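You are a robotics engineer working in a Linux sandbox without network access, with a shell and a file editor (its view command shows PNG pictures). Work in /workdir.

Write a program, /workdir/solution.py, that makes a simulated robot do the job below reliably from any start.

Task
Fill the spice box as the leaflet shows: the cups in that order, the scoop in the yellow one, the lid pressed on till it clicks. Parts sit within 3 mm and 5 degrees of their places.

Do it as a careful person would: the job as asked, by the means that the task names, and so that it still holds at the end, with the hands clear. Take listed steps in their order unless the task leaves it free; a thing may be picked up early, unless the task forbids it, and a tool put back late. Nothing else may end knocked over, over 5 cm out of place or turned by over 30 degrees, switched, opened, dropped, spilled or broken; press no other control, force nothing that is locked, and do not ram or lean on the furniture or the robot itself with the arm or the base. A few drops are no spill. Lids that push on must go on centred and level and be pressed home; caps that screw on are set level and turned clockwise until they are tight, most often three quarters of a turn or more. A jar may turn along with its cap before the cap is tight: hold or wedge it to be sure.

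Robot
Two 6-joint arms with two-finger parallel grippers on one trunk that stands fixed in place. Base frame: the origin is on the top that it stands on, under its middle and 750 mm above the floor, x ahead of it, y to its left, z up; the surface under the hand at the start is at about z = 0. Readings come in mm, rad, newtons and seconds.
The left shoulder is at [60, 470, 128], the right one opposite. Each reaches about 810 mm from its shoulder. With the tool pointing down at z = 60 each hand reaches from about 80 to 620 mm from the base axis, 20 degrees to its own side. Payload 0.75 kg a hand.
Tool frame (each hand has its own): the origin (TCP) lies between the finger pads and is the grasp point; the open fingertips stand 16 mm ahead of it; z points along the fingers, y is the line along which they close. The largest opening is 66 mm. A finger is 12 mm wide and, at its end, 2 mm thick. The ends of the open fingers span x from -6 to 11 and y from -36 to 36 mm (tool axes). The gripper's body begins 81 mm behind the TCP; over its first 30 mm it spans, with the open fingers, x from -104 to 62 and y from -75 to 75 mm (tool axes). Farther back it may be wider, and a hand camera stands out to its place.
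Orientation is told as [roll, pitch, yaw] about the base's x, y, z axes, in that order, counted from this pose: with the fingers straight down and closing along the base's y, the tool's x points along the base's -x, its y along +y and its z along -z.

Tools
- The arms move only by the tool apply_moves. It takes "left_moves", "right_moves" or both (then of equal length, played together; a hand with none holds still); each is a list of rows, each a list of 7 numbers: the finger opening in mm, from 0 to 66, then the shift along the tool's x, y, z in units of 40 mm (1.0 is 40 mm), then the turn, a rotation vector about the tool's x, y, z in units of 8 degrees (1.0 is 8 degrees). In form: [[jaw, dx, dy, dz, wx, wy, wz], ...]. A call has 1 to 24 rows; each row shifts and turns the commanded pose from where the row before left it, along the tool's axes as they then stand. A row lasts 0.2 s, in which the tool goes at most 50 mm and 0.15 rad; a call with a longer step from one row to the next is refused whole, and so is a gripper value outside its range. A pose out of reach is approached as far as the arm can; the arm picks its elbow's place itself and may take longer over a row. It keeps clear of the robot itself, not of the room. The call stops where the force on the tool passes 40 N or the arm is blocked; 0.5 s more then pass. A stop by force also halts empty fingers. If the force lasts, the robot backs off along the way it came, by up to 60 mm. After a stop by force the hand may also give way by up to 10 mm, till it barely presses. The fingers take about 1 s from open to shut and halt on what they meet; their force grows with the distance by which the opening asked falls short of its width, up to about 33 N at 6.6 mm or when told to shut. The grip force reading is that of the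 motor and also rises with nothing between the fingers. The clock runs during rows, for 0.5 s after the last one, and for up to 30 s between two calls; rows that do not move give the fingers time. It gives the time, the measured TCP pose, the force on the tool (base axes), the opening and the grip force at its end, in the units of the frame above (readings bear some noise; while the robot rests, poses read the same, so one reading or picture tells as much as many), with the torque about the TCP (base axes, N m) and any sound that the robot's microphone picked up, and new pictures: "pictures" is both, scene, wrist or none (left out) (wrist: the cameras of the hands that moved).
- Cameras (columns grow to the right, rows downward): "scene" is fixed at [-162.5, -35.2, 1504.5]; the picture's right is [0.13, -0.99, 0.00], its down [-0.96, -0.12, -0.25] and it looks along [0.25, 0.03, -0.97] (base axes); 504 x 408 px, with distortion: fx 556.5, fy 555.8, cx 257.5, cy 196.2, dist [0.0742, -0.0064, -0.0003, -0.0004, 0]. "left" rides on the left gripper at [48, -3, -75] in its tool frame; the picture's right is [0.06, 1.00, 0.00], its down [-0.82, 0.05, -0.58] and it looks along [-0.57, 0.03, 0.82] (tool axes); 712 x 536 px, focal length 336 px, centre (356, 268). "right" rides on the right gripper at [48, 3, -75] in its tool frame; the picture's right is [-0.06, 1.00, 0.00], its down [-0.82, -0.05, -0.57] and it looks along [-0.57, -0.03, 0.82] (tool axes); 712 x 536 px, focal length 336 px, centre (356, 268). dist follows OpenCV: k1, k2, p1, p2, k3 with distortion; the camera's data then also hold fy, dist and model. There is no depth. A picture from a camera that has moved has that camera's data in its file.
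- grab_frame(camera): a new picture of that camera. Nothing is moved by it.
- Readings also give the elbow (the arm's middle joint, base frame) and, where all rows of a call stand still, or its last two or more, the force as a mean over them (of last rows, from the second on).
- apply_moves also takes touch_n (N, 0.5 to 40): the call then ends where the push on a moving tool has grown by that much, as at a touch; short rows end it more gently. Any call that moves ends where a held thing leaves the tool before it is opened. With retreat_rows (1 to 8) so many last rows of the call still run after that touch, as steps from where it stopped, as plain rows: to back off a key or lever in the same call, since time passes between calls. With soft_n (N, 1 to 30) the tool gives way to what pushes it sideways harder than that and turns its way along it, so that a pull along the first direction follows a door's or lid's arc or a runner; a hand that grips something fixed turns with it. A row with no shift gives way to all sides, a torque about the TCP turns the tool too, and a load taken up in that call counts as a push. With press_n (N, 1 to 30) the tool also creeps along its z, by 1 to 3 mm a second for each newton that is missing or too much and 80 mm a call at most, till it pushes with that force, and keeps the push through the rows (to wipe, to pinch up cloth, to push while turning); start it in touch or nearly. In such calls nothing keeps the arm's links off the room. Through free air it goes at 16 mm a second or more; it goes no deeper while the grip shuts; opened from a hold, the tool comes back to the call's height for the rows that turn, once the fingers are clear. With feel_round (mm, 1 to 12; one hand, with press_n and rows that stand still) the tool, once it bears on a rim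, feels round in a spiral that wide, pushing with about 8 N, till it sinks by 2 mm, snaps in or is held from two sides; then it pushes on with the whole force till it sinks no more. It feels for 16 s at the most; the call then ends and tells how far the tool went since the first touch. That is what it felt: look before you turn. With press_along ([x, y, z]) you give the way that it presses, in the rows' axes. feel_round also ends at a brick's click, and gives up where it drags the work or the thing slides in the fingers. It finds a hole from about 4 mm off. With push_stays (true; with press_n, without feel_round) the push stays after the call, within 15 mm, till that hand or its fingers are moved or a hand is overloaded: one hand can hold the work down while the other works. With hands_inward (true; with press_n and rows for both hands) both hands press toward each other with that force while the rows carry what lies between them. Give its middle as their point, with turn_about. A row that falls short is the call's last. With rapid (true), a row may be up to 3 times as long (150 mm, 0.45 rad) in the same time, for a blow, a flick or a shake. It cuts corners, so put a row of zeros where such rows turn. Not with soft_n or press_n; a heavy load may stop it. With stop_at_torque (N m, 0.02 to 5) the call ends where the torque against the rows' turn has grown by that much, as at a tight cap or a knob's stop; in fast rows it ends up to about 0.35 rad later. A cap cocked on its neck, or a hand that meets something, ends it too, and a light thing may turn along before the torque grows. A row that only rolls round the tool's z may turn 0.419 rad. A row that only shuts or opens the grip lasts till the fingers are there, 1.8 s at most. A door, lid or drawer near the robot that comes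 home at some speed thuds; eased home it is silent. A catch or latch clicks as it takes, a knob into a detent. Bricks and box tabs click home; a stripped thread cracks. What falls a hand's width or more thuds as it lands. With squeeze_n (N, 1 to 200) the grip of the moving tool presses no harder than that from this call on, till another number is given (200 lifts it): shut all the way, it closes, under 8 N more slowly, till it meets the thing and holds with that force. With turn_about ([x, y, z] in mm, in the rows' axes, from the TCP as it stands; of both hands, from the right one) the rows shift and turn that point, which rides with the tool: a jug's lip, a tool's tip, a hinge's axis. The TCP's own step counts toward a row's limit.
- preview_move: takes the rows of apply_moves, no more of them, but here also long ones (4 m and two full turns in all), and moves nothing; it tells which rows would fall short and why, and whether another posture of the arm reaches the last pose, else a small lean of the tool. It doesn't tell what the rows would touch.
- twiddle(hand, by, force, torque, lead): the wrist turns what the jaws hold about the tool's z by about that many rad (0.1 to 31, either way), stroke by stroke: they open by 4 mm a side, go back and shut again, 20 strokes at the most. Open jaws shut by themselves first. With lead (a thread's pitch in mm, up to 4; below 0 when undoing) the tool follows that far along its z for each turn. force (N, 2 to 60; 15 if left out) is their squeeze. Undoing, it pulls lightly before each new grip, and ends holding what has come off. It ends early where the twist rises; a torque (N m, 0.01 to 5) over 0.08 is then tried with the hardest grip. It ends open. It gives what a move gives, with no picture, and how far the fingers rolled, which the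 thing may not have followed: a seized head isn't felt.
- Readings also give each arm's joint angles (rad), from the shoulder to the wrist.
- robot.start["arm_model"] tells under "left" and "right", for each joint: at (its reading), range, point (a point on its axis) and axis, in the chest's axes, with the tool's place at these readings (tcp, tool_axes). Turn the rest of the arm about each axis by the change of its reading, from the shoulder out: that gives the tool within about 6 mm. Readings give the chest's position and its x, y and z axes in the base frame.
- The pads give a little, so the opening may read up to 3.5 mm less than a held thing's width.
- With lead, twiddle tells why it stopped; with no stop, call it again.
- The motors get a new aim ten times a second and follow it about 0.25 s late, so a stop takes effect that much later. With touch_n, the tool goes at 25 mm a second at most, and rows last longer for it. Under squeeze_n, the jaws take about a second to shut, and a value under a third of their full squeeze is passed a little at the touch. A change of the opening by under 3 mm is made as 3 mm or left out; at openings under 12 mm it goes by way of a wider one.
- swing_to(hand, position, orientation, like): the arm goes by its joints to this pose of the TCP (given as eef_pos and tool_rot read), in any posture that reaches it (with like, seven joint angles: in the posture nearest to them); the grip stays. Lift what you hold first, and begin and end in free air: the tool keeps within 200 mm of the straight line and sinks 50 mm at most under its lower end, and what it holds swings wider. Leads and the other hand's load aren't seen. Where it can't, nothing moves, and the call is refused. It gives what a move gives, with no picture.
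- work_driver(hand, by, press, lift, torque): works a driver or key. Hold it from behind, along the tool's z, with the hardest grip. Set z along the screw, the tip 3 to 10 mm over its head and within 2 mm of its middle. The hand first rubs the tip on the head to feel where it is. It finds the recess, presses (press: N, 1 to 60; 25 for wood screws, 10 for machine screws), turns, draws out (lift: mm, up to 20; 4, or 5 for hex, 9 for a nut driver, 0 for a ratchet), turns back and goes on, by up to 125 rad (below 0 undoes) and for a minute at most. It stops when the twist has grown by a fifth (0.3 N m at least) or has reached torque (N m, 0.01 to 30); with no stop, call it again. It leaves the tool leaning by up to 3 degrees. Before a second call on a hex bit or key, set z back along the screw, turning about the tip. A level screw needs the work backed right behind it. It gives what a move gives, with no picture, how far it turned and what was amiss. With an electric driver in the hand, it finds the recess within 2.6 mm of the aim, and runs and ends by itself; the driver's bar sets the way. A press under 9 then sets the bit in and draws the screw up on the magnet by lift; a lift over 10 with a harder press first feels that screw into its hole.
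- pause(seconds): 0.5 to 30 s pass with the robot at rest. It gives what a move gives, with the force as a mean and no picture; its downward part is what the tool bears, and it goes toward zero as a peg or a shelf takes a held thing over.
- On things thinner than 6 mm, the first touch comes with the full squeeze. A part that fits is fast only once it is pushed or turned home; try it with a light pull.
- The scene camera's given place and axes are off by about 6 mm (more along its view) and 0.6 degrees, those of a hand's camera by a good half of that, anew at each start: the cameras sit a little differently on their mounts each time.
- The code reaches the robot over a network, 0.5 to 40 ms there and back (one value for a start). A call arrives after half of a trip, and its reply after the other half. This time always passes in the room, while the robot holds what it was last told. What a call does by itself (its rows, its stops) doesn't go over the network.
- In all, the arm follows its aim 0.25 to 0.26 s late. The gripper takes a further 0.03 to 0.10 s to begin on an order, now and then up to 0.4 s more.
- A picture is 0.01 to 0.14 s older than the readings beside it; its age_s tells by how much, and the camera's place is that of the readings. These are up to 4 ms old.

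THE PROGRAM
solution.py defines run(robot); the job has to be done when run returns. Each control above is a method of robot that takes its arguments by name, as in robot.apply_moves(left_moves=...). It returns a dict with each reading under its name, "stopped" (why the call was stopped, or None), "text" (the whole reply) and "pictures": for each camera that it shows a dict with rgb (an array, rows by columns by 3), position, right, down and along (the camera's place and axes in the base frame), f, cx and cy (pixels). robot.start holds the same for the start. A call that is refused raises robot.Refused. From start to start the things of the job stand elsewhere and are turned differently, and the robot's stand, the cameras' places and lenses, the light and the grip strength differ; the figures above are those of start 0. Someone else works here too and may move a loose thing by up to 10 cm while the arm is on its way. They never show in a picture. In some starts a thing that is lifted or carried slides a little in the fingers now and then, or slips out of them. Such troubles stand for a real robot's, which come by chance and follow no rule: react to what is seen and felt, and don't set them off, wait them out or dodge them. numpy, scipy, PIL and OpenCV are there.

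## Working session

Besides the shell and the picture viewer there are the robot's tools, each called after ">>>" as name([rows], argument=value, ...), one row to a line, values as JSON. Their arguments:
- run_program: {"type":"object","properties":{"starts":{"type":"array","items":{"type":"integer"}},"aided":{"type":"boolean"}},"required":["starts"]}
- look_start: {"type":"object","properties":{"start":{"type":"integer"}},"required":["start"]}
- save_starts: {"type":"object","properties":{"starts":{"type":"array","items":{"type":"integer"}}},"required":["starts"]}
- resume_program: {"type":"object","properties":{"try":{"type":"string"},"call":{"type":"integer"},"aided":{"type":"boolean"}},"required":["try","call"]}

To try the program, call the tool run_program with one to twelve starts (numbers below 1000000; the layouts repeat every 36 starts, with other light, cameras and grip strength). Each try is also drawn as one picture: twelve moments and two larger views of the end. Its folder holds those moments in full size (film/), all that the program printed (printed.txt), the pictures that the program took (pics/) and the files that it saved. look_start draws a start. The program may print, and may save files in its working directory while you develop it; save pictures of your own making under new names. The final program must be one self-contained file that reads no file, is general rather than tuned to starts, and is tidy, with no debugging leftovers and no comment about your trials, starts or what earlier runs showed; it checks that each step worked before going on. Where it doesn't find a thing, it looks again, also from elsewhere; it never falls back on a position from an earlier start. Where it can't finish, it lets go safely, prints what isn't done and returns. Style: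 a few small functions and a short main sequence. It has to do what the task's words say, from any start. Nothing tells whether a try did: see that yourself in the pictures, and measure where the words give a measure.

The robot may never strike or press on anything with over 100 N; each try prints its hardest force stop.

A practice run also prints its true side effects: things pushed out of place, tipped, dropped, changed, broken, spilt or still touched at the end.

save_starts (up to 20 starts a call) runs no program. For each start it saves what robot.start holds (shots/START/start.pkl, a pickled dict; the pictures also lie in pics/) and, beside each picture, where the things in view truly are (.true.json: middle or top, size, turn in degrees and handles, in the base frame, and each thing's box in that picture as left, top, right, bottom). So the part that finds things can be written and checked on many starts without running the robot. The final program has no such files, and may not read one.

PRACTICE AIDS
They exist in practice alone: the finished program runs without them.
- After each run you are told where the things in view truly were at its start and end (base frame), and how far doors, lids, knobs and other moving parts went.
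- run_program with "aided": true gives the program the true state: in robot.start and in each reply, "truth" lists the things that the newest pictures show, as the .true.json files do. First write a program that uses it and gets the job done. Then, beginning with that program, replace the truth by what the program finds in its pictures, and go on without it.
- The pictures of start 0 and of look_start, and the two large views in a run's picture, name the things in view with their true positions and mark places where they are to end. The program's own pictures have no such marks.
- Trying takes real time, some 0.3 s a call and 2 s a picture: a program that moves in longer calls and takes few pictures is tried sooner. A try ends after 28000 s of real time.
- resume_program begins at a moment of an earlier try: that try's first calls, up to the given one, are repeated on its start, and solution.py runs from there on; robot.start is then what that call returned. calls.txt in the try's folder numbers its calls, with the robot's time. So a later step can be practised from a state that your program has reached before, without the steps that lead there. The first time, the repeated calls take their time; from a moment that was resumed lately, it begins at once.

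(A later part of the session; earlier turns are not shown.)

```bash
cd /workdir; cat src/p5_job.py
```

```text
# ---------------------------------------------------------------- the job

# Survey poses of an arm, in degrees and mm: its bearing inward, the wrist's reach, the camera's bearing, the lean.
SURVEY = [(15, 290, -110, 20), (15, 290, -50, 20), (15, 290, 90, 20), (15, 420, 115, 0), (15, 420, -25, 20),
          (45, 420, 5, 20), (45, 420, 145, 0), (45, 290, 120, 20), (45, 290, -30, 20),
          (70, 290, -5, 20), (70, 290, 145, 20), (70, 420, 170, 0), (70, 420, 30, 20)]
REST = (5, 330, 5, 0)
PARTS = [*SLOTS, 'scoop', 'lid']
LAST_CUP = list(SLOTS)[-1]


def lookout(arm, bearing, reach, yaw, lean):
    """The tool's pose for a line of SURVEY."""
    axes = tool_axes(-arm.side * np.radians(yaw), np.radians(lean))
    wrist = at_height(arm.shoulder, 250 + HAND) + reach * heading(-arm.side * np.radians(bearing))
    return wrist + HAND * axes[:, 2], axes


def slot(name):
    """A part's pose in the filled box, from the middle of the box's foot.

    The yaw of a ring cup is the hand's: toward that middle, with one finger turned clear of the cup before it.
    """
    seat = SEAT[kind_of(name)] * UP
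    if SLOTS.get(name) is None:
        return Pose(seat, SCOOP_YAW if name == 'scoop' else None)
    bearing = np.radians(SLOTS[name])
    return Pose(seat + RING_RADIUS * heading(bearing), bearing + np.radians(180 if name == LAST_CUP else 189))


class Job:
    """What is known of the table, and the steps of the work."""

    def __init__(self, robot):
        self.arms = [Arm(robot, 'left'), Arm(robot, 'right')]
        self.at_work = set(self.arms)      # arms that are away from their rest
        self.loose = {}                    # poses of the box and of the parts outside it
        self.seated = {}                   # poses of the parts in the box, from its middle
        self.lost = {'box', *PARTS}        # what has to be looked for
        self.in_hand = None                # the name, the plan and the foot (tool axes) of the part last gone for
        self.tins = []                     # places of the tins that share the table
        self.setbacks = Counter()          # how often each grasp has failed on each part
        self.back = np.inf                 # the x that the hands keep in front of; the leaflet stands behind it

    # -- getting about

    @property
    def box(self):
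        return self.loose['box'].place

    def obstacles(self, *but):
        parts = [(*pose.place[:2], *np.add(SIZE[kind_of(name)], [100 * (name in self.lost), 0]))
                 for name, pose in self.loose.items() if name not in but]
        return np.array(ROBOT + parts + [(*place[:2], *SIZE['tin']) for place in self.tins], float)

    def clear(self, arm):
        """Lift an empty hand over everything on the table."""
        lacking = 105 - arm.pose()[0][2]
        if lacking > 10:
            arm.rise(lacking)
        if arm.opening < 66:
            arm.grip(66)
        arm.renew_aim()

    def rest(self, arm):
        if arm in self.at_work:
            self.clear(arm)
            arm.follow(best_route(arm, *lookout(arm, *REST), self.obstacles(), self.back))
            self.at_work.discard(arm)

    def travel(self, arm, place, axes):
        """Take an empty hand to a pose, with the other arm out of the way."""
        for other in self.at_work - {arm}:
            self.rest(other)
        self.at_work.add(arm)
        self.clear(arm)
        arm.follow(best_route(arm, place, axes, self.obstacles(), self.back))

    # -- finding things

    def floor(self, name, place):
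        """The height that a part's foot has at a place."""
        inside = name != 'box' and 'box' in self.loose and apart(place, self.box) < 89
        return SEAT[kind_of(name)] if inside else 0.

    def record(self, name, pose):
        self.loose[name] = Pose(at_height(pose.place, self.floor(name, pose.place)), pose.yaw if name == 'scoop' else None)
        self.seated.pop(name, None)
        self.lost.discard(name)
        if name == 'box' and self.back == np.inf:
            self.back = pose.place[0] + 110

    def pose_of(self, name):
        if name in self.seated:
            return Pose(self.box + self.seated[name].place, self.seated[name].yaw)
        return self.loose[name]

    def plausible(self, sighting):
        """Whether a sighting stands at a fitting height, and is no picture on the leaflet nor the lid taken for the box."""
        name, place = sighting.name, sighting.pose.place
        if place[0] > self.back + 50 and abs(place[1] - self.box[1]) < 230 and sighting.match.score < .6:
            return False
        if name == 'box' and 'lid' not in self.lost and apart(place, self.pose_of('lid').place) < 100:
            return 'lid' in self.seated
        return abs(place[2] - self.floor(name, place)) < 7

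    def note(self, sightings):
        """Take the poses of loose parts from a clear sighting or from two that agree; gives the names seen."""
        seen = set()
        for tin in sorted((s for s in sightings if s.name == 'tin' and s.match.score > .55), key=lambda s: s.match.score):
            self.tins = [place for place in self.tins if apart(place, tin.pose.place) > 60] + [tin.pose.place]
        for name in (name for name in ('lid', 'box', 'scoop', *SLOTS) if name not in self.seated):
            group = agreeing([s for s in sightings if self.plausible(s)], name, 6)
            if len(group) > 1 or any(s.match.score > .6 for s in group):
                best = max(group, key=lambda s: s.match.score * s.match.seen / np.linalg.norm(s.view.place - s.pose.place))
                self.record(name, best.pose)
                seen.add(name)
        return seen

    def survey(self):
        """Look over the table with both hands, calibrate the arms by those pictures and find the parts."""
        views = []
        for arm in self.arms:
            for line in SURVEY:
                self.travel(arm, *lookout(arm, *line))
                views.append(arm.look())
        for kinds, spread, within in ((('cup', 'lid'), (15, 15, .06, 0), 70), (('cup', 'lid', 'box'), (4, 2.5, .01, 0), 8)):
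            sightings = [s for view in views for kind in kinds for s in sight(view, kind, 0., spread)]
            groups = [agreeing(sightings, name, within) for name in (*SLOTS, 'lid', 'box')]
            if sum(len(group) > 2 for group in groups) < 4:
                raise Failure('too few parts in sight to calibrate by')
            calibrate(self.arms, [group for group in groups if len(group) > 1])
            for view in views:
                view.update()
        self.note([s for view in views for s in sight_all(view)])

    def search(self, name):
        """Look for a part from the survey poses, beginning near where it was last."""
        if name in self.seated:
            self.loose[name] = self.pose_of(name)
            del self.seated[name]
        last = self.loose[name].place if name in self.loose else np.array([250., 0., 0.])
        lookouts, sightings = [(arm, *lookout(arm, *line)) for arm in self.arms for line in SURVEY], []
        for arm, place, axes in sorted(lookouts, key=lambda l: apart(l[1] - 60 * l[2][:, 0], last)):
            self.travel(arm, place, axes)
            sightings += sight_all(arm.look(), name)
            if name in self.note(sightings):
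                break
        else:
            raise Failure(f'the {name} is nowhere to be seen')
        pose = self.loose[name]
        if name not in ('box', 'lid') and apart(pose.place, self.box + slot(name).place) < 6:
            self.seated[name] = Pose(self.loose.pop(name).place - self.box, pose.yaw)
            self.hover(name, self.leg(name, kind_of(name), pose, pose))

    def find_box(self, view):
        """The box's place in a close picture, by its rim and the cups in it."""
        parts = [('box', np.zeros(3))] + [('cup', pose.place) for name, pose in self.seated.items() if name in SLOTS]
        rough = fit(view, outline(*parts), self.box, (2.5, 1, .002, 0), 14).place
        matches = [fit(view, outline(part), rough, (1.5, 1, 0, 0)) for part in parts]
        weights = [max(match.score - .33, 0) * match.seen ** 2 * SIZE[kind][0] for match, (kind, _) in zip(matches, parts)]
        if sum(weights) < .5:
            self.lost.add('box')
            raise Trouble('the box is not where it was')
        middle = np.average([match.place for match in matches], 0, weights)
        self.record('box', Pose(middle, None))
        return middle

    def inspect(self, view, name):
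        """Measure anew where the parts in the box sit; the named one has to be seen there."""
        self.lost.add(name)
        middle = self.find_box(view)
        rim = fit(view, outline(('box', np.zeros(3))), middle, (1, 1, 0, 0), 6)
        middle = (middle + 2 * rim.place) / 3 if rim.score > .4 else middle
        for part, pose in self.seated.items():
            found = track(view, part, Pose(middle + pose.place, pose.yaw))
            if found:
                self.seated[part] = Pose(at_height(found.place - middle, pose.place[2]), found.yaw)
                self.lost.discard(part)
        if name in self.lost:
            raise Trouble(f'the {name} is not in its place')

    def look_again(self, arm, name):
        """Check a part's pose from close by; gives how far it was off."""
        before, view = self.pose_of(name), arm.look()
        if name in self.seated:
            self.inspect(view, name)
        else:
            seen, found = self.note(sight_all(view)), track(view, name, before)
            if found:
                self.record(name, found)
            elif name not in seen:
                self.lost.add(name)
                return np.inf
        after = self.pose_of(name)
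        return apart(before.place, after.place) + (20 * abs(wrap(after.yaw - before.yaw)) if name == 'scoop' else 0)

    # -- places in the box

    def goal(self, name):
        """Where a part is to sit, from the box's middle; the scoop goes halfway with the cup that it lies in."""
        return slot(name).place + (at_height(self.seated['turmeric'].place, 0) / 2 if name == 'scoop' else 0)

    def off_by(self, name):
        """How far a seated part is from its slot, as a share of what is allowed."""
        pose = self.seated[name]
        turned = abs(wrap(pose.yaw - SCOOP_YAW)) if name == 'scoop' else 0
        return max(apart(pose.place, self.goal(name)) / 3, turned / np.radians(5))

    def roomiest(self, name):
        """The place near a cup's slot that leaves most room to the wall and to the cups around."""
        goal = slot(name).place
        others = np.array([pose.place[:2] for part, pose in self.seated.items() if part != name]).reshape(-1, 2)

        def merit(shift):
            place = goal[:2] + shift
            room = min(58.5 - np.hypot(*place), *(np.hypot(*(others - place).T) - 56), 1.2)
            return room - .25 * np.hypot(*shift)

        return goal + at_height(max(product(np.arange(-2, 2.1, .25), repeat=2), key=merit), 0)

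    # -- handling

    def leg(self, name, kind, source, target):
        """The best plan for one arm to take a part from source to target."""
        choices = {grasp: 5 * self.setbacks[name, grasp] ** 2 for grasp in grasps(self.arms, kind, source, target)}
        obstacles = [self.obstacles(name, 'box' if pose.place[2] else None) for pose in (source, target)]
        if kind == 'cup' and source.place[2]:
            wall = [(*(self.box + 88 * heading(a))[:2], 1, SIZE['box'][1]) for a in np.radians(np.arange(0, 360, 4))]
            cups = [(*self.pose_of(part).place[:2], *SIZE['cup']) for part in self.seated if part != name]
            obstacles[0] = np.vstack([obstacles[0], *wall, *cups])
        return direct_plan(choices, source, target, obstacles, self.back, 40 if name == LAST_CUP and target.place[2] else 6)

    def plan(self, name):
        """How to take a part to its slot, or to a free spot first where no arm can do both ends well."""
        kind, source, target = kind_of(name), self.pose_of(name), Pose(self.box + slot(name).place, slot(name).yaw)
        best = self.leg(name, kind, source, target)
        total = best.cost
        if total > 12 and name not in self.seated:
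            for place in free_spots(kind, self.obstacles(name), self.back):
                spot = Pose(place, target.yaw if kind == 'scoop' else None)
                first = self.leg(name, kind, source, spot)
                cost = first.cost + 8 + (apart(place, source.place) + apart(place, target.place)) / 200
                if cost < total:
                    cost += self.leg(name, kind, spot, target).cost
                    best, total = (first, cost) if cost < total else (best, total)
        return best

    def stance(self, name, plan, above=0.):
        """The tool's pose so far above its grasp on a part."""
        pose = Pose(self.box + slot(name).place, None) if plan.grasp.kind == 'rim' else self.pose_of(name)
        place, axes = grasp_pose(plan.grasp, pose.place, pose.yaw + plan.grasp.flip if name == 'scoop' else plan.pick_yaw)
        return place + above * UP, axes

    def strain_at(self, name, plan, above, opening):
        obstacles = self.obstacles(name, 'box' if self.pose_of(name).place[2] else None)
        return strain(plan.grasp.arm, *self.stance(name, plan, above), hand_points(opening), obstacles, self.back)

    def hover(self, name, plan):
        """Go over a part and look at it; gives how far it was off."""
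        if plan.cost > 100:
            raise Failure(f'the {name} is out of reach')
        place, axes = self.stance(name, plan)
        self.in_hand = name, plan, None
        self.travel(plan.grasp.arm, at_height(place, 110), axes)
        return self.look_again(plan.grasp.arm, name)

    def approach(self, name, plan):
        """Bring the fingers down to a part, looking twice on the way; gives False if the plan no longer fits."""
        arm, kind, floor = plan.grasp.arm, plan.grasp.kind, self.pose_of(name).place[2]
        if self.hover(name, plan) > 15 or name in self.seated and self.off_by(name) < .5:
            return False
        lowest = max(SIZE[kind_of(name)][1], SIZE['box'][1] - floor if floor else 0) - TIP_HEIGHT[kind] + 16
        above = min(np.arange(lowest, 85, 10), key=lambda height: self.strain_at(name, plan, height, 66) + height / 10)
        arm.move(*self.stance(name, plan, above), step=14)
        if self.look_again(arm, name) > 5 or self.strain_at(name, plan, 0, OPENING[kind]) > plan.cost + 4:
            return False
        opening = min(OPENING[kind], GRIP_WIDTH[kind] + 7) if floor and kind != 'lid' else OPENING[kind]
        if opening < 66:
            arm.grip(opening)
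        if not arm.glide(*self.stance(name, plan), level=.7 if floor else 1.):
            raise Trouble(f'the fingers are blocked over the {name}')
        return True

    def grip(self, name, plan):
        """Shut the fingers on a part; gives its foot in tool axes."""
        arm, kind, pose = plan.grasp.arm, plan.grasp.kind, self.pose_of(name)
        if arm.read('force')[2] > 10:      # the fingertips rest on the table
            arm.rise(1)
        arm.grip(0, SQUEEZE[kind])
        if abs(arm.read('finger_gap') - GRIP_WIDTH[kind]) > 2.5:
            raise Trouble(f'the fingers missed the {name}')
        arm.held_width, (place, axes) = arm.read('finger_gap'), arm.pose()
        self.in_hand = name, plan, (pose.place - place) @ axes * [1, 0, 1]
        self.record(name, pose)
        return self.in_hand[2]

    def carry(self, name, plan, foot):
        """Lift a gripped part and take it over the plan's target."""
        arm, axes = plan.grasp.arm, put_axes(plan)
        arm.rise(CARRY_HEIGHT - arm.point(foot)[2])
        arm.renew_aim()
        place = at_height(plan.target.place, CARRY_HEIGHT) - axes @ foot
        arm.follow(best_route(arm, place, axes, self.obstacles(name), self.back, SIZE[kind_of(name)][0]))
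        arm.move(place - (CARRY_HEIGHT - 55) * UP, axes, 8)

    def park(self, name, plan, foot):
        """Set a gripped part on the free spot that is the plan's target."""
        arm, axes = plan.grasp.arm, put_axes(plan)
        self.carry(name, plan, foot)
        arm.move(plan.target.place + 14 * UP - axes @ foot, axes, 10)
        arm.glide(plan.target.place, axes, foot, level=3)
        arm.grip(OPENING[plan.grasp.kind])
        self.record(name, Pose(plan.target.place, plan.put_yaw - plan.grasp.flip))

    def line_up(self, arm, name, foot):
        """Hold a part level over its slot, by eye; gives its foot anew, the tool's axes and the box's middle."""
        for _ in range(4):
            view = arm.look()
            foot, tilt = held(view, kind_of(name), foot)
            middle, axes = self.find_box(view), turn(-tilt) @ arm.pose()[1]
            target = middle + at_height(slot(name).place, 54)
            if np.linalg.norm(tilt) < .03 and apart(target, arm.point(foot)) < 5:
                break
            arm.move(target - axes @ foot, axes, 6)
        return foot, axes, middle

    def seat(self, arm, name, foot):
        """Lower a held part into its slot."""
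        goal = self.goal(name) + (2 if name == 'lid' else .5) * UP
        entry = at_height(self.roomiest(name) if name in SLOTS else goal, 37)
        for _ in range(3):
            foot, axes, middle = self.line_up(arm, name, foot)
            if arm.glide(middle + entry, axes, foot, high=2.5, step=6) and arm.glide(middle + goal, axes, foot, .8):
                return
            arm.rise(56 - arm.point(foot)[2], 8)
        raise Trouble(f'the {name} does not go in')

    def transfer(self, name):
        """One go at taking a part to its slot, or nearer to it."""
        plan, was_seated = self.plan(name), name in self.seated
        if not self.approach(name, plan):
            return
        arm, foot = plan.grasp.arm, self.grip(name, plan)
        if was_seated:
            for above in (3, .5):
                arm.glide(self.box + self.goal(name) + above * UP, put_axes(plan), foot)
        elif plan.target.place[2]:
            self.carry(name, plan, foot)
            self.seat(arm, name, foot)
        else:
            self.park(name, plan, foot)
            return
        if name == 'lid':
            press_home(arm)
        arm.grip(GRIP_WIDTH[plan.grasp.kind] + 5.5)
        del self.loose[name]
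        self.seated[name] = slot(name)
        if name != 'lid':
            self.lost.add(name)
            self.clear(arm)
            self.inspect(arm.look(), name)

    def nudge(self, name):
        """Slide a seated cup to its slot by spreading the fingers inside its rim."""
        off = self.seated[name].place - slot(name).place
        place = Pose(self.box + slot(name).place, np.arctan2(off[1], off[0]) + np.pi / 2)
        plan = self.leg(name, 'rim', place, place)
        if self.approach(name, plan):
            arm = plan.grasp.arm
            arm.grip(GRIP_WIDTH['rim'])
            arm.grip(OPENING['rim'])
            self.clear(arm)
            self.inspect(arm.look(), name)

    def recover(self):
        """After trouble: park what a hand still holds; what it has lost has to be looked for."""
        for arm in (arm for arm in self.arms if arm.opening == 0):
            name, plan, foot = self.in_hand
            if arm.held_width is None:
                arm.grip(GRIP_WIDTH[plan.grasp.kind] + 5.5)
                self.record(name, Pose(arm.pose()[0], 0.))
                self.lost.add(name)
                continue
            around, choices = self.obstacles(name), []
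            for place in free_spots(kind_of(name), around, self.back):
                cost, yaw = best_yaw(plan.grasp, Pose(place, None), around, self.back)
                choices.append(Plan(cost + apart(place, arm.pose()[0]) / 100, plan.grasp, 0, yaw, Pose(place, None)))
            self.park(name, min(choices, key=lambda choice: choice.cost), foot)

    def next_step(self, name, leeway):
        """What has to be done next for a part to sit in the box, and those before it; None if nothing."""
        for part in ('box', *PARTS[:PARTS.index(name) + 1]):
            if part in self.lost:
                return self.search, part
            if part != 'box' and part not in self.seated:
                return self.transfer, part
        covered = {'scoop': ['turmeric'], 'lid': PARTS}.get(name, [])
        worst = max((part for part in self.seated if part not in covered), key=self.off_by, default=None)
        if worst and self.off_by(worst) > leeway:
            return self.nudge if worst in SLOTS else self.transfer, worst

    def put_in(self, name):
        """Go on until a part sits in its slot."""
        corrections = 0
        for _ in range(24):
            try:
                self.recover()
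                step = self.next_step(name, np.clip(.4 + .1 * corrections, .62, 1))
                if step is None:
                    return
                corrections += step[1] in self.seated
                step[0](step[1])
            except Trouble as trouble:
                print(f'{name}: {trouble}')
                if self.in_hand:
                    part, plan, foot = self.in_hand
                    self.setbacks[part, plan.grasp] += 4 if isinstance(trouble, OutOfReach) else foot is None
        raise Failure(f'the {name} could not be put in its place')

    def withdraw(self):
        """Put down whatever is held and take both hands away."""
        for _ in range(3):
            try:
                self.recover()
                for arm in self.arms:
                    self.rest(arm)
                return
            except Trouble as trouble:
                print(f'withdrawing: {trouble}')


def held(view, kind, foot):
    """The held part's foot (tool axes) and its tilt, as the picture shows them; hides the part in the view."""
    place, axes = view.arm.pose(view.q)
    if kind == 'scoop':
        return foot, np.zeros(3)
    shape = outline((kind, np.zeros(3)))
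    match = fit(view, shape, place + axes @ foot, (2, 3, .06, 0), 20)
    if match.score < .33 or np.linalg.norm(match.turned) > .25:
        raise Trouble(f'the {kind} is not as it should be in the fingers')
    if kind == 'cup':
        body = np.vstack([shape.points, shape.points * [1, 1, 0]]) * [1.08, 1.08, 1]
        view.hide(match.place + body @ turn(match.turned).T)
    return (match.place - place) @ axes, match.turned


def press_home(arm):
    """Press the held lid down, harder and harder, till it clicks."""
    def clicked():
        return 'snap' in arm.heard or 'click' in arm.heard

    touch = arm.joints()
    for force in range(8, 48, 4):
        if not clicked():
            arm.press(touch, force)
    arm.press(arm.joints(), 0)
    if not clicked():
        raise Trouble('the lid does not click')


def run(robot):
    job, to_do = Job(robot), list(PARTS)
    try:
        job.survey()
        while to_do:
            job.put_in(to_do[0])
            to_do.pop(0)
    except (Trouble, Failure, robot.Refused) as reason:
        print(f'Stopped: {reason}. Not done: {", ".join(to_do)}.')
    job.withdraw()
```

```bash
cd /workdir; ls runs/027_start113 runs/027_start115; ls runs/027_start113/pics | tail -5; grep -v '^ *$' runs/027_start113/printed.txt | head -40; echo ...; cat runs/027_start113/out.txt | cut -c1-220 | sed -n 1,110p
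```

```text
runs/027_start113:
calls.txt
film
film.png
log.pkl
out.txt
pics
printed.txt
solution.py

runs/027_start115:
calls.txt
film
film.png
log.pkl
out.txt
pics
printed.txt
solution.py
519_right.png
523_right.json
523_right.png
527_right.json
527_right.png
salt: stopped in row 14 (right hand): the held thing left the tool; the commanded pose is now the measured one
Stopped: the salt could not be put in its place. Not done: salt, chilli, cumin, mustard, lentil, scoop, lid.
...
   0 #0  > survey
   5 #2   follow  r 16 [ 386.9 -441.5  248.6] e [-1.8 -0.1 -1.4] x [-2  4 -9  3  1 -4] -+-0+- F [-8.6, 0.2, -5.8]
  11 #4   follow  l 14 [361.3 331.5 265.2] e [-2.3  0.2  3.1] x [-2 13 -4  3  1 -6] +-+--- F [8.1, -2.2, 5.2]
  12 #6   look view 0 left
  15 #7   follow  l 11 [296.5 342.1 262.5] e [ 0.4 -0.5  0.5] x [ 2  2  0 -1  4  0] -++-++ F [0.7, 0.6, 3.7]
  16 #9   look view 1 left
  23 #11   follow  l 27 [340.2 462.2 261.9] e [ 0.4 -1.  -0.1] x [3 0 0 1 1 0] -+++-+ F [2.8, -2.3, 4.6]
  24 #13   look view 2 left
  27 #14   follow  l 9 [465.2 361.4 250.1] e [-0.5 -0.   0.1] x [ 1 -2  3 -3 -7  4] ++--++ F [-12.1, 3.4, -7.1]
  28 #16   look view 3 left
  34 #18   follow  l 27 [404.8 334.3 260.4] e [ 0.5  2.  -1.7] x [-3 -5  1 -6 -2 -4] +++-+- F [-4.6, 1.8, -1.8]
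  35 #20   look view 4 left
  39 #21   follow  l 11 [288.5 180.3 261.7] e [-1.2  0.6 -0.3] x [-2  4 -7  0  2 -2] -+--+- F [-8.7, 8.7, -7.7]
  40 #23   look view 5 left
  46 #25   follow  l 27 [356.4 172.8 249.1] e [-0.3 -0.6 -0.9] x [ 1 -5  4  0 -8 -2] -+++-+ F [1.2, -0.8, 2.8]
  47 #27   look view 6 left
  50 #28   follow  l 9 [298.7 324.8 264.3] e [-0.9  0.1  2.2] x [-1  7  1  0  0  1] +-+++- F [6.1, -6.4, 3.3]
  51 #30   look view 7 left
  58 #32   follow  l 28 [206.9 232.7 262.7] e [-0.6  2.   0.7] x [-5  0  3 -4 -7 -3] +++--- F [1.0, 0.1, 5.0]
  59 #34   look view 8 left
  62 #35   follow  l 7 [ 91.2 193.3 262.4] e [-1.7  0.7  0.4] x [-4  5 -4  2 -2 -2] -+---- F [-1.1, 8.1, -4.5]
  63 #37   look view 9 left
  70 #39   follow  l 28 [214.2 236.2 263.1] e [ 0.2 -1.   1.1] x [ 3  0  4  1 -4  7] -+++-+ F [0.2, -1.7, 4.4]
  71 #41   look view 10 left
  74 #42   follow  l 9 [203.7  76.7 250.5] e [-1.2  0.5  0.5] x [ 0  4 -4 -3  0  5] ++--++ F [-5.2, 11.1, -6.5]
  75 #44   look view 11 left
  82 #46   follow  l 27 [146.3 109.2 261.1] e [ 0.9  1.6 -0.9] x [-4 -5  3  0 -2  0] +++-+- F [1.6, -3.5, 4.5]
  83 #48   look view 12 left
  88 #49   follow  l 21 [387.1 441.3 250.3] e [-1.6 -0.1  0.3] x [ 0  2 -1  0 -6 -3] ++-+-+ F [-8.7, -0.4, -4.2]
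  93 #50   follow  r 23 [ 361.4 -331.1  265.5] e [-2.1  0.2  3.4] x [-2 10  1  2 -4 -1] +-++-+ F [10.0, 1.4, 5.0]
  94 #52   look view 13 right
  98 #53   follow  r 11 [ 295.7 -342.6  262.4] e [-0.5  0.2  0.3] x [ 0  0  1 -1 -3  4] +++++- F [1.3, 0.9, 3.2]
  98 #55   look view 14 right
 105 #57   follow  r 27 [ 340.2 -462.4  262.6] e [0.3 0.8 0.6] x [-3 -2  3  0 -4 -2] +++--- F [2.6, -0.6, 5.3]
 106 #59   look view 15 right
 109 #60   follow  r 9 [ 464.2 -362.3  248.4] e [-1.6 -0.6 -1.6] x [  1   4 -11   2   3  -1] -+-++- F [-12.5, -3.2, -7.3]
 110 #62   look view 16 right
 117 #64   follow  r 27 [ 404.8 -334.3  260.5] e [ 0.5 -2.1 -1.5] x [ 4 -2 -2  4  1  2] -+++++ F [-0.3, 0.3, 0.5]
 118 #66   look view 17 right
 121 #67   follow  r 11 [ 288.1 -179.1  260.8] e [-0.7  0.5 -1.2] x [-1  3 -8  0  5 -4] ++-+++ F [-9.4, -8.6, -8.6]
 122 #69   look view 18 right
 128 #71   follow  r 27 [ 356.4 -172.2  249.4] e [ 0.2  1.  -0.6] x [-3 -2  1  2 -1 -1] +++--- F [-0.3, -1.5, 1.4]
 130 #73   look view 19 right
 132 #74   follow  r 9 [ 298.8 -323.7  264.2] e [0.  0.6 2.1] x [ 1  3  5 -4 -2  3] --+-++ F [5.7, 6.2, 3.6]
 133 #76   look view 20 right
 141 #78   follow  r 28 [ 206.3 -232.5  265.5] e [-0.9 -1.4  3.5] x [ 2 11  2  5  0 -1] --++-+ F [5.1, 3.3, 3.8]
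 142 #80   look view 21 right
 144 #81   follow  r 7 [  90.9 -192.5  261.2] e [-1.  -0.1 -0.9] x [ 0  3 -6  0  2  0] ++-+-+ F [-1.1, -7.1, -4.0]
 145 #83   look view 22 right
 153 #85   follow  r 28 [ 214.3 -234.6  260.5] e [ 1.6  1.5 -1.5] x [-3 -5  1 -4  3 -4] +++--- F [1.2, 4.2, 5.6]
 154 #87   look view 23 right
 156 #88   follow  r 9 [203.4 -76.6 248.7] e [-1.3 -0.2 -1.3] x [ 1  2 -6  0  0 -1] -+-++- F [-4.3, -11.3, -7.5]
 157 #90   look view 24 right
 164 #92   follow  r 27 [ 146.3 -108.8  260.1] e [ 1.3 -1.5 -2. ] x [ 3 -6  1  2  1  1] -+++++ F [2.2, 4.8, 4.6]
 165 #94   look view 25 right
 165 #94   calibrate {'turmeric': 10, 'cardamom': 13, 'salt': 2, 'chilli': 8, 'cumin': 7, 'mustard': 8, 'lentil': 10, 'lid': 11} 
      left [-1.92  0.08 -0.36  4.57 -1.49 -0.02] [-3.4  0.9  0.2  0.8  0.4  0. ] [-0.14 -0.1  -0.  ] 
      right [-0.8   0.59 -0.17  2.18  1.63  2.66] [ 3.4 -0.9 -0.5 -3.5  1.5  5. ] [ 0.21 -0.51  0.01]
 165 #94   calibrate {'turmeric': 9, 'cardamom': 13, 'salt': 2, 'chilli': 8, 'cumin': 8, 'mustard': 8, 'lentil': 10, 'lid': 11, 'box': 9} 
      left [-2.02  0.07 -0.41  4.57 -1.38 -0.03] [-2.2 -0.2 -0.1  0.8  0.2  0.6] [-0.18 -0.14 -0.  ] 
      right [-0.91  0.57 -0.11  2.11  1.67  2.64] [ 2.2  0.2 -0.5 -4.3  0.5  5.1] [ 0.03 -0.42  0.02]
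 165 #94   note box[-0.3  0.3] lent[ 1.4 -1.3] salt[-3.1  1.4] card[-0.2  1.7] lid[-2.9  0.3] cumi[ 1.9 -1.2] scoo[-2.7 -0.1] yaw -102.8/-102.0 turm[-1.6 -0.4] chil[2.2 1.9] must[-1.3  2.1]
 165 #94  > put_in turmeric
 165 #94   plan turmeric cost 0.0 left lean 0 flip 0 roll 0 yaws [315. 300.] from [290. 143.   0.] to [310. -25.   4.]
 165 #94   > approach turmeric
 200 #95    follow  r 21 [ 387.4 -441.1  249. ] e [-1.4  0.3 -1. ] x [ 0  0 -4 -2 -3  2] -+---- F [-9.3, 0.2, -5.8]
 204 #96    follow  l 18 [287.7 147.  110.3] e [-2.2  0.9  0.3] x [-2  2 -2  1 -8  0] -+---+ F [-5.0, 8.0, -0.7]
 205 #98    look view 26 left
 205 #98    note turm[ 1.1 -0. ]
 208 #99    follow  l 5 [291.  146.   74.1] e [-0.4  0.6  2.1] x [-2  3  3  1 -8 -1] +++--+ F [0.8, -1.7, 3.0]
 209 #101    look view 27 left
 209 #101    note nothing
 211 #102    follow ~ l 2 [291.8 145.3  65.9] e [0.6 1.  0.1] x [ -2   1   6  -4 -11  -3] +++--+ F [0.3, -1.8, 4.2]
 212 #103    follow ~ l 2 [290.2 145.1  57.8] e [-0.2 -0.4 -0.1] x [-2  2  4 -1 -8 -2] +++--+ F [0.7, -1.8, 3.8]
 213 #104    follow ~ l 2 [290.5 145.3  50.6] e [-0.2 -0.   0.8] x [-3  6  1  1 -5 -5] ++++-+ F [0.6, -2.3, 4.4]
 214 #105    follow ~ l 2 [290.3 145.5  43.7] e [-0.2 -0.  -1.3] x [-3  3  1  2 -5 -7] ++++-+ F [-2.0, 0.8, 2.7]
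 215 #106    follow ~ l 2 [290.4 145.3  43.8] e [-0.4 -0.1 -1.2] x [-3  1 -1  2 -3 -7] ++-+++ F [-6.6, 6.8, -0.7]
 216 #107    follow ~ l 2 [290.2 145.7  44.4] e [-0.4  0.2 -0.6] x [-3  1 -4  2  0 -7] ++-+++ F [-4.7, 7.1, -1.3]
 216 #107    glide True miss [-0.5  0.6 -0.6] tilt [ 0.4  0.6 -0.1]
 218 #108   grip (0, 20) gap 54.6 16.4 [290.6 145.9  45.2] F [-4.7, 7.0, -0.9]
 220 #109   follow  l 8 [290.5 147.5 111. ] e [-1.3  1.  -0.2] x [ 0  3 -5 -4  0  0] +--+++ F [-0.4, -1.1, -6.6]
 223 #110   follow  l 11 [307.7 -19.1 110.1] e [-1.7  1.  -1. ] x [ -2   4 -11  -1   2   2] ++-+++ F [-10.3, 16.8, -4.3]
 225 #111   follow  l 3 [308.7 -20.3 100.8] e [-0.1  1.4  0.7] x [-2 -2  6 -1 -7 -5] -+++-+ F [1.3, -3.8, 3.8]
 225 #111   > line_up turmeric
 226 #113    look view 28 left
 226 #113    fit 48 reach 20 at [310.72 -23.77  56.3 ] shift [ 0.11 -0.22  1.08] tilt [-0.4 -0.8  0. ] score 0.67 seen 0.75
 226 #113    fit 96 reach 14 at [309.17 -25.33   0.28] shift [-0.55 -0.59  0.28] tilt [-0. -0.  0.] score 0.52 seen 0.51
 226 #113    fit 96 reach 8 at [309.14 -25.28   0.25] shift [-0.03  0.05 -0.03] tilt [0. 0. 0.] score 0.53 seen 0.51
 227 #114   follow ~ l 2 [305.5 -21.6  98.9] e [-1.1 -1.7 -1.5] x [ -1   4 -12   4   4  -3] -+--++ F [-9.1, 17.8, -3.9]
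 228 #115   follow ~ l 2 [307.  -22.6  98.7] e [ 0.4 -0.6 -0.2] x [ 0 -3  0  6 -5 -3] -+-+++ F [-10.1, 17.6, -4.2]
 229 #116   follow ~ l 2 [308.5 -21.5  91.8] e [ 0.   1.1 -0.9] x [-1 -4  0  1 -5 -3] -+++-+ F [3.8, -7.3, 4.1]
 230 #117   follow ~ l 2 [308.3 -22.   86.2] e [0.3 0.8 0.4] x [ 0 -4  1 -4 -5 -3] -++--+ F [4.1, -4.8, 4.8]
 231 #118   follow ~ l 2 [305.4 -22.3  79.6] e [-0.8 -1.9 -1.8] x [ 1 -4 -5  3 -2 -3] -++--+ F [2.9, -6.4, 3.1]
 232 #119   follow ~ l 2 [307.6 -22.2  78.8] e [ 0.1  0.2 -0.8] x [ 1 -5 -5  2 -1 -3] -+++-+ F [2.9, -4.8, 2.1]
 234 #120   follow ~ l 2 [307.5 -22.   81.5] e [-0.2  0.   0.2] x [ 1 -5 -6  2 -1 -3] -+-+++ F [-7.8, 15.4, -5.1]
 234 #120   glide True miss [0.1 0.3 0.2] tilt [-0.5  0.3  0. ]
 235 #121   follow ~ l 2 [307.8 -22.   74.5] e [0.3 0.2 1. ] x [ 0 -5 -3  2 -3 -3] -+++-+ F [3.1, -7.2, 3.0]
 236 #122   follow ~ l 2 [308.  -22.7  68.8] e [1.  0.3 2.3] x [ 0 -6  7  1 -9 -2] -++--+ F [1.7, -2.0, 2.9]
 237 #123   follow ~ l 2 [307.3 -21.9  60.7] e [ 0.   0.  -0.2] x [ 1 -5  5 -1 -7 -1] -++--+ F [1.5, -2.5, 2.7]
 238 #124   follow ~ l 2 [307.3 -21.7  53.8] e [-0.2  0.1  1.1] x [ 1  1 -2 -1 -2 -3] -++--+ F [2.0, -3.3, 3.6]
 239 #125   follow ~ l 2 [306.7 -22.   48.9] e [-0.1 -0.7  0.1] x [ 1  0 -1  2 -3 -3] -++--+ F [1.3, -0.7, 4.0]
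 239 #125   glide True miss [-0.8 -0.1  0.1] tilt [-0.3  0.   0. ]
 241 #126   grip (60.1,) gap 60.5 0.0 [306.6 -21.4  46.1] F [-5.4, 10.8, -0.6]
 243 #127   follow  l 7 [305.7 -21.1 109.8] e [-0.7 -0.6  4.8] x [  1   5   8   0 -11  -1] ----++ F [-2.5, 5.1, -5.2]
 244 #128   grip (66,) gap 65.5 0.1 [305.8 -21.6 109. ] F [11.0, -19.8, 3.0]
 245 #130   look view 29 left
 245 #130   fit 144 reach 14 at [308.44 -25.03   0.07] shift [-0.7   0.25  0.07] tilt [ 0.2 -0.3  0. ] score 0.46 seen 0.70
 245 #130   fit 96 reach 8 at [309.55 -24.98  -1.07] shift [ 1.11  0.05 -1.14] tilt [0. 0. 0.] score 0.59 seen 0.56
 245 #130   fit 96 reach 6 at [309.55 -24.98  -1.07] shift [ 0.8   0.14 -0.82] tilt [0. 0. 0.] score 0.59 seen 0.56
 245 #130   inspect turm[-1.3 -0.3] 
```

```bash
cd /workdir; cat dev/build.sh; cat dev/show.py; ls dev; cat dev/debug*.py 2>/dev/null | head -150
```

```text
#!/bin/bash
cd /workdir; cat src/p1_head.py src/p2_arm.py src/p3_view.py src/p4_plan.py src/p5_job.py > dev/core.py
if [ "$1" = final ]; then cp dev/core.py solution.py; else cat dev/core.py dev/debug.py > solution.py; fi
python3 -m py_compile solution.py && wc -l dev/core.py
python3 dev/lint.py
"""show.py RUN call call ... : pictures taken at these calls, with the matched points"""
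import sys,pickle,glob; sys.path.insert(0,'/workdir/dev')
from core import *
def load(run):
    L=pickle.load(open(run+'/log.pkl','rb')); files=sorted(f for f in glob.glob(run+'/pics/*.png') if not f.split('/')[-1].startswith('000'))
    for v,f in zip(L['views'],files): v['file']=f
    return L
if __name__=='__main__':
    ims=[];run=None
    for a in sys.argv[1:]:
        if '_' in a: run='/workdir/runs/'+a; L=load(run); continue
        v=min(L['views'],key=lambda v:abs(v['n']-int(a))); im=cv2.imread(v['file'])
        for k,(s,p,sp,re,m) in enumerate(v['fits']):
            m=Fit(*m)
            if m.pixels is None or (m.score<.4 and re in(7,14) and sp[0]>=4): continue
            col=[(255,0,255),(0,255,0),(255,255,0),(0,128,255)][k%4]
            for x in m.pixels: cv2.circle(im,(int(round(x[0])),int(round(x[1]))),1,col,-1)
            c=m.pixels.mean(0); cv2.putText(im,'%.2f/%.2f'%(m.score,m.seen),(int(c[0])-30,int(c[1])+12*(k%3)),0,.45,col,1)
        cv2.putText(im,'#%d'%v['n'],(5,525),0,.7,(255,255,255),2); ims.append(im)
    cols=2 if len(ims) in(2,4) else 3 if len(ims)>1 else 1
    while len(ims)%cols: ims.append(ims[0]*0)
    out=np.vstack([np.hstack(ims[i:i+cols]) for i in range(0,len(ims),cols)])
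    if cols==3: out=cv2.resize(out,None,fx=.8,fy=.8,interpolation=cv2.INTER_AREA)
    cv2.imwrite('/workdir/pics/show.png',out)
a.png
a1.py
a2.py
a3.py
a4.py
a5.py
a6.py
a7.py
a_006_start1.png
a_006_start14.png
a_006_start2.png
arm.py
b.png
b1.py
b2.py
b3.py
b4.py
b5.py
b6.py
build.sh
bx.py
c1.py
c2.py
c3.py
c4.py
c5.py
c6.py
calib7.py
chk.py
cols.pkl
core.py
debug.py
e1.py
e2.py
e3.py
e4.py
e5.py
e6.py
edges.pkl
f1.py
f2.py
f3.py
f4.py
fits.pkl
fz.py
g1.py
h1.py
h2.py
h3.py
h4.py
h5.py
h6.py
hand.py
kin.py
kp.py
kp2.py
kp3.py
lay.py
layouts.pkl
lib0.py
lib1.py
lint.py
m0.png
m1.png
m2.png
mock.py
montage.py
pl.py
pl2.py
plot.py
pv.py
pv2.py
pv3.py
pv4.py
sg.py
show.py
slips.py
src_v1
src_v2
src_v3
src_v4
src_v5
stats.py
stub.py
sub.py
sum.sh
t1.py
t2.py
t3.py
t4.py
vis1.py


# ================================================================ development only
import pickle, traceback, functools, os
np.set_printoptions(precision=2,suppress=True,linewidth=220)
_OUT=open('out.txt','w'); _S={'t':0,'n':0,'truth':{},'depth':0,'views':[],'moves':[]}
def dbg(*a): print('%4.0f #%d'%(_S['t'],_S['n']),' '*_S['depth'],*a,file=_OUT,flush=True)
_print=print
def print(*a,**k):
    if 'file' not in k: dbg('PRINT',*a)
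    _print(*a,**k)
class _Robot:
    def __init__(s,r): s.r=r; s.start=r.start; s.Refused=r.Refused; s.take(r.start)
    def take(s,o):
        _S['t']=o.get('t',_S['t'])
        for t in o.get('truth') or []: _S['truth'][t['name'].replace('spice ','').replace('box lid','lid').replace(' cup','')]=t
    def __getattr__(s,k):
        def f(**a):
            o=getattr(s.r,k)(**a); _S['n']+=1; s.take(o)
            for key in('stopped','heard'):
                if o.get(key): dbg('!!',key,o[key])
            for key in o:
                if 'reach' in key or 'short' in key: dbg('!!',key,o[key])
            return o
        return f
def _wrap(owner,name,show,always=False):
    g=owner if isinstance(owner,dict) else None
    f=g[name] if g else getattr(owner,name)
    @functools.wraps(f)
    def w(*a,**k):
        if always: dbg('>',name,*[x for x in a if isinstance(x,str)])
        _S['depth']+=always
        try: r=f(*a,**k)
        finally: _S['depth']-=always
        if show:
            try: m=show(r,*a,**k)
            except Exception as e: m=['(debug failed)',repr(e)]
            if m: dbg(name,*m)
        return r
    if g: g[name]=w
    else: setattr(owner,name,w)
def _T(n):
    t=_S['truth'].get(n); return None if t is None else np.array([*t['centre'][:2],t['centre'][2]-SIZE[kind_of(n)][1]/2])
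def _rel():
    b=_T('box'); o=[]
    for n in PARTS:
        if _T(n) is not None and b is not None and apart(_T(n),b)<89: o.append('%s%s%s'%(n[:4],(_T(n)-b-slot(n).place).round(1),'' if not _S['truth'][n]['tilt'] else 't%d'%_S['truth'][n]['tilt'])+(' yaw %d'%_S['truth'][n]['yaw'] if n=='scoop' else ''))
    return ' '.join(o)
def _look(v,arm):
    _S['views'].append(dict(n=_S['n'],arm=arm.name,errors=arm.errors.copy(),gap=arm.read('finger_gap'),q=v.q,pic=dict(f=v.f,cx=v.middle[0]+.5,cy=v.middle[1]+.5),truth=dict(_S['truth']),fits=[],t=_S['t']))
    v.log=_S['views'][-1]; return ['view',len(_S['views'])-1,arm.name]
def _fit(m,view,shape,place,spread,reach=8):
    if hasattr(view,'log') and len(view.log['fits'])<80: view.log['fits'].append((shape,place,spread,reach,m))
    if reach in(14,20,6) and spread[0]<3 or reach==8 and len(shape.points)==96: return [len(shape.points),'reach',reach,'at',m.place,'shift',m.place-place,'tilt',np.degrees(m.turned).round(1),'score %.2f seen %.2f'%(m.score,m.seen)]
def _follow(r,arm,path,insist=False):
    q=arm.joints(); e=arm.pose(q)[0]-arm.pose(path[-1])[0]; _S['moves'].append((_S['n'],arm.name,insist,arm.aim_sure,arm.held_width,np.array(path),arm.aim.copy(),arm.way.copy(),q))
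    return ['~' if insist else '',arm.name[0],len(path),arm.pose()[0].round(1),'e',(about_z(-q[0])@e).round(1),'x',((arm.aim-q-lead(q,arm.way))*1e3).round().astype(int),''.join('-0+'[int(w)+1] for w in arm.way),'F',arm.read('force')]
_wrap(Arm,'glide',lambda r,arm,goal,axes,ahead=np.zeros(3),*x,**k:[r,'miss',(arm.point(ahead)-goal).round(1),'tilt',np.degrees(turn_between(axes,arm.pose()[1])).round(1)])
_wrap(Arm,'press',lambda r,arm,q,f:[f,arm.heard,arm.pose()[0].round(1),'F',arm.read('force'),(arm.joints()*1e3).round(1)])
_wrap(Arm,'look',_look); _wrap(globals(),'fit',_fit); _wrap(Arm,'follow',_follow)
_wrap(Arm,'grip',lambda r,a,*x:[x,'gap',a.read('finger_gap'),a.read('grasp_force'),a.pose()[0].round(1),'F',a.read('force')])
_wrap(globals(),'calibrate',lambda r,arms,g:[{x[0].name:len(x) for x in g}]+['\n      %s %s %s %s'%(a.name,np.degrees(a.errors[:6]).round(2),a.errors[6:12].round(1),np.degrees(a.errors[12:]).round(2)) for a in arms])
_wrap(Job,'note',lambda r,j,*s:['%s%s'%(n[:4],(j.loose[n].place-(_T(n) if _T(n) is not None else 0))[:2].round(1))+(' yaw %.1f/%s'%(np.degrees(j.loose[n].yaw),_S['truth'].get(n,{}).get('yaw')) if n=='scoop' else '') for n in r] or ['nothing'])
_wrap(Job,'plan',lambda p,j,n:[n,'cost %.1f'%p.cost,p.grasp.arm.name,'lean',round(np.degrees(p.grasp.lean)),'flip',round(np.degrees(p.grasp.flip)),'roll',round(np.degrees(p.grasp.roll)),'yaws',np.degrees([p.pick_yaw,p.put_yaw]).round(),'from',j.pose_of(n).place.round(),'to',p.target.place.round()])
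_wrap(Job,'inspect',lambda r,j,v,n:[' '.join('%s%s'%(k[:4],(p.place-slot(k).place)[:2].round(1))+(' yaw %.1f'%np.degrees(p.yaw) if k=='scoop' else '') for k,p in j.seated.items()),'\n           TRUE',_rel()])
for _n in('put_in','approach','line_up','search','park','nudge','survey'): _wrap(Job,_n,None,True)
_run=run
def run(robot):
    r=_Robot(robot)
    try: _run(r)
    except Exception as e: dbg(traceback.format_exc()); print('CRASH',repr(e))
    finally:
        dbg('END',_rel())
        for v in _S['views']: v['fits']=[(tuple(s),p,sp,re,tuple(m)) for s,p,sp,re,m in v['fits']]
        pickle.dump(dict(start=robot.start,views=_S['views'],moves=_S['moves']),open('log.pkl','wb'))
```

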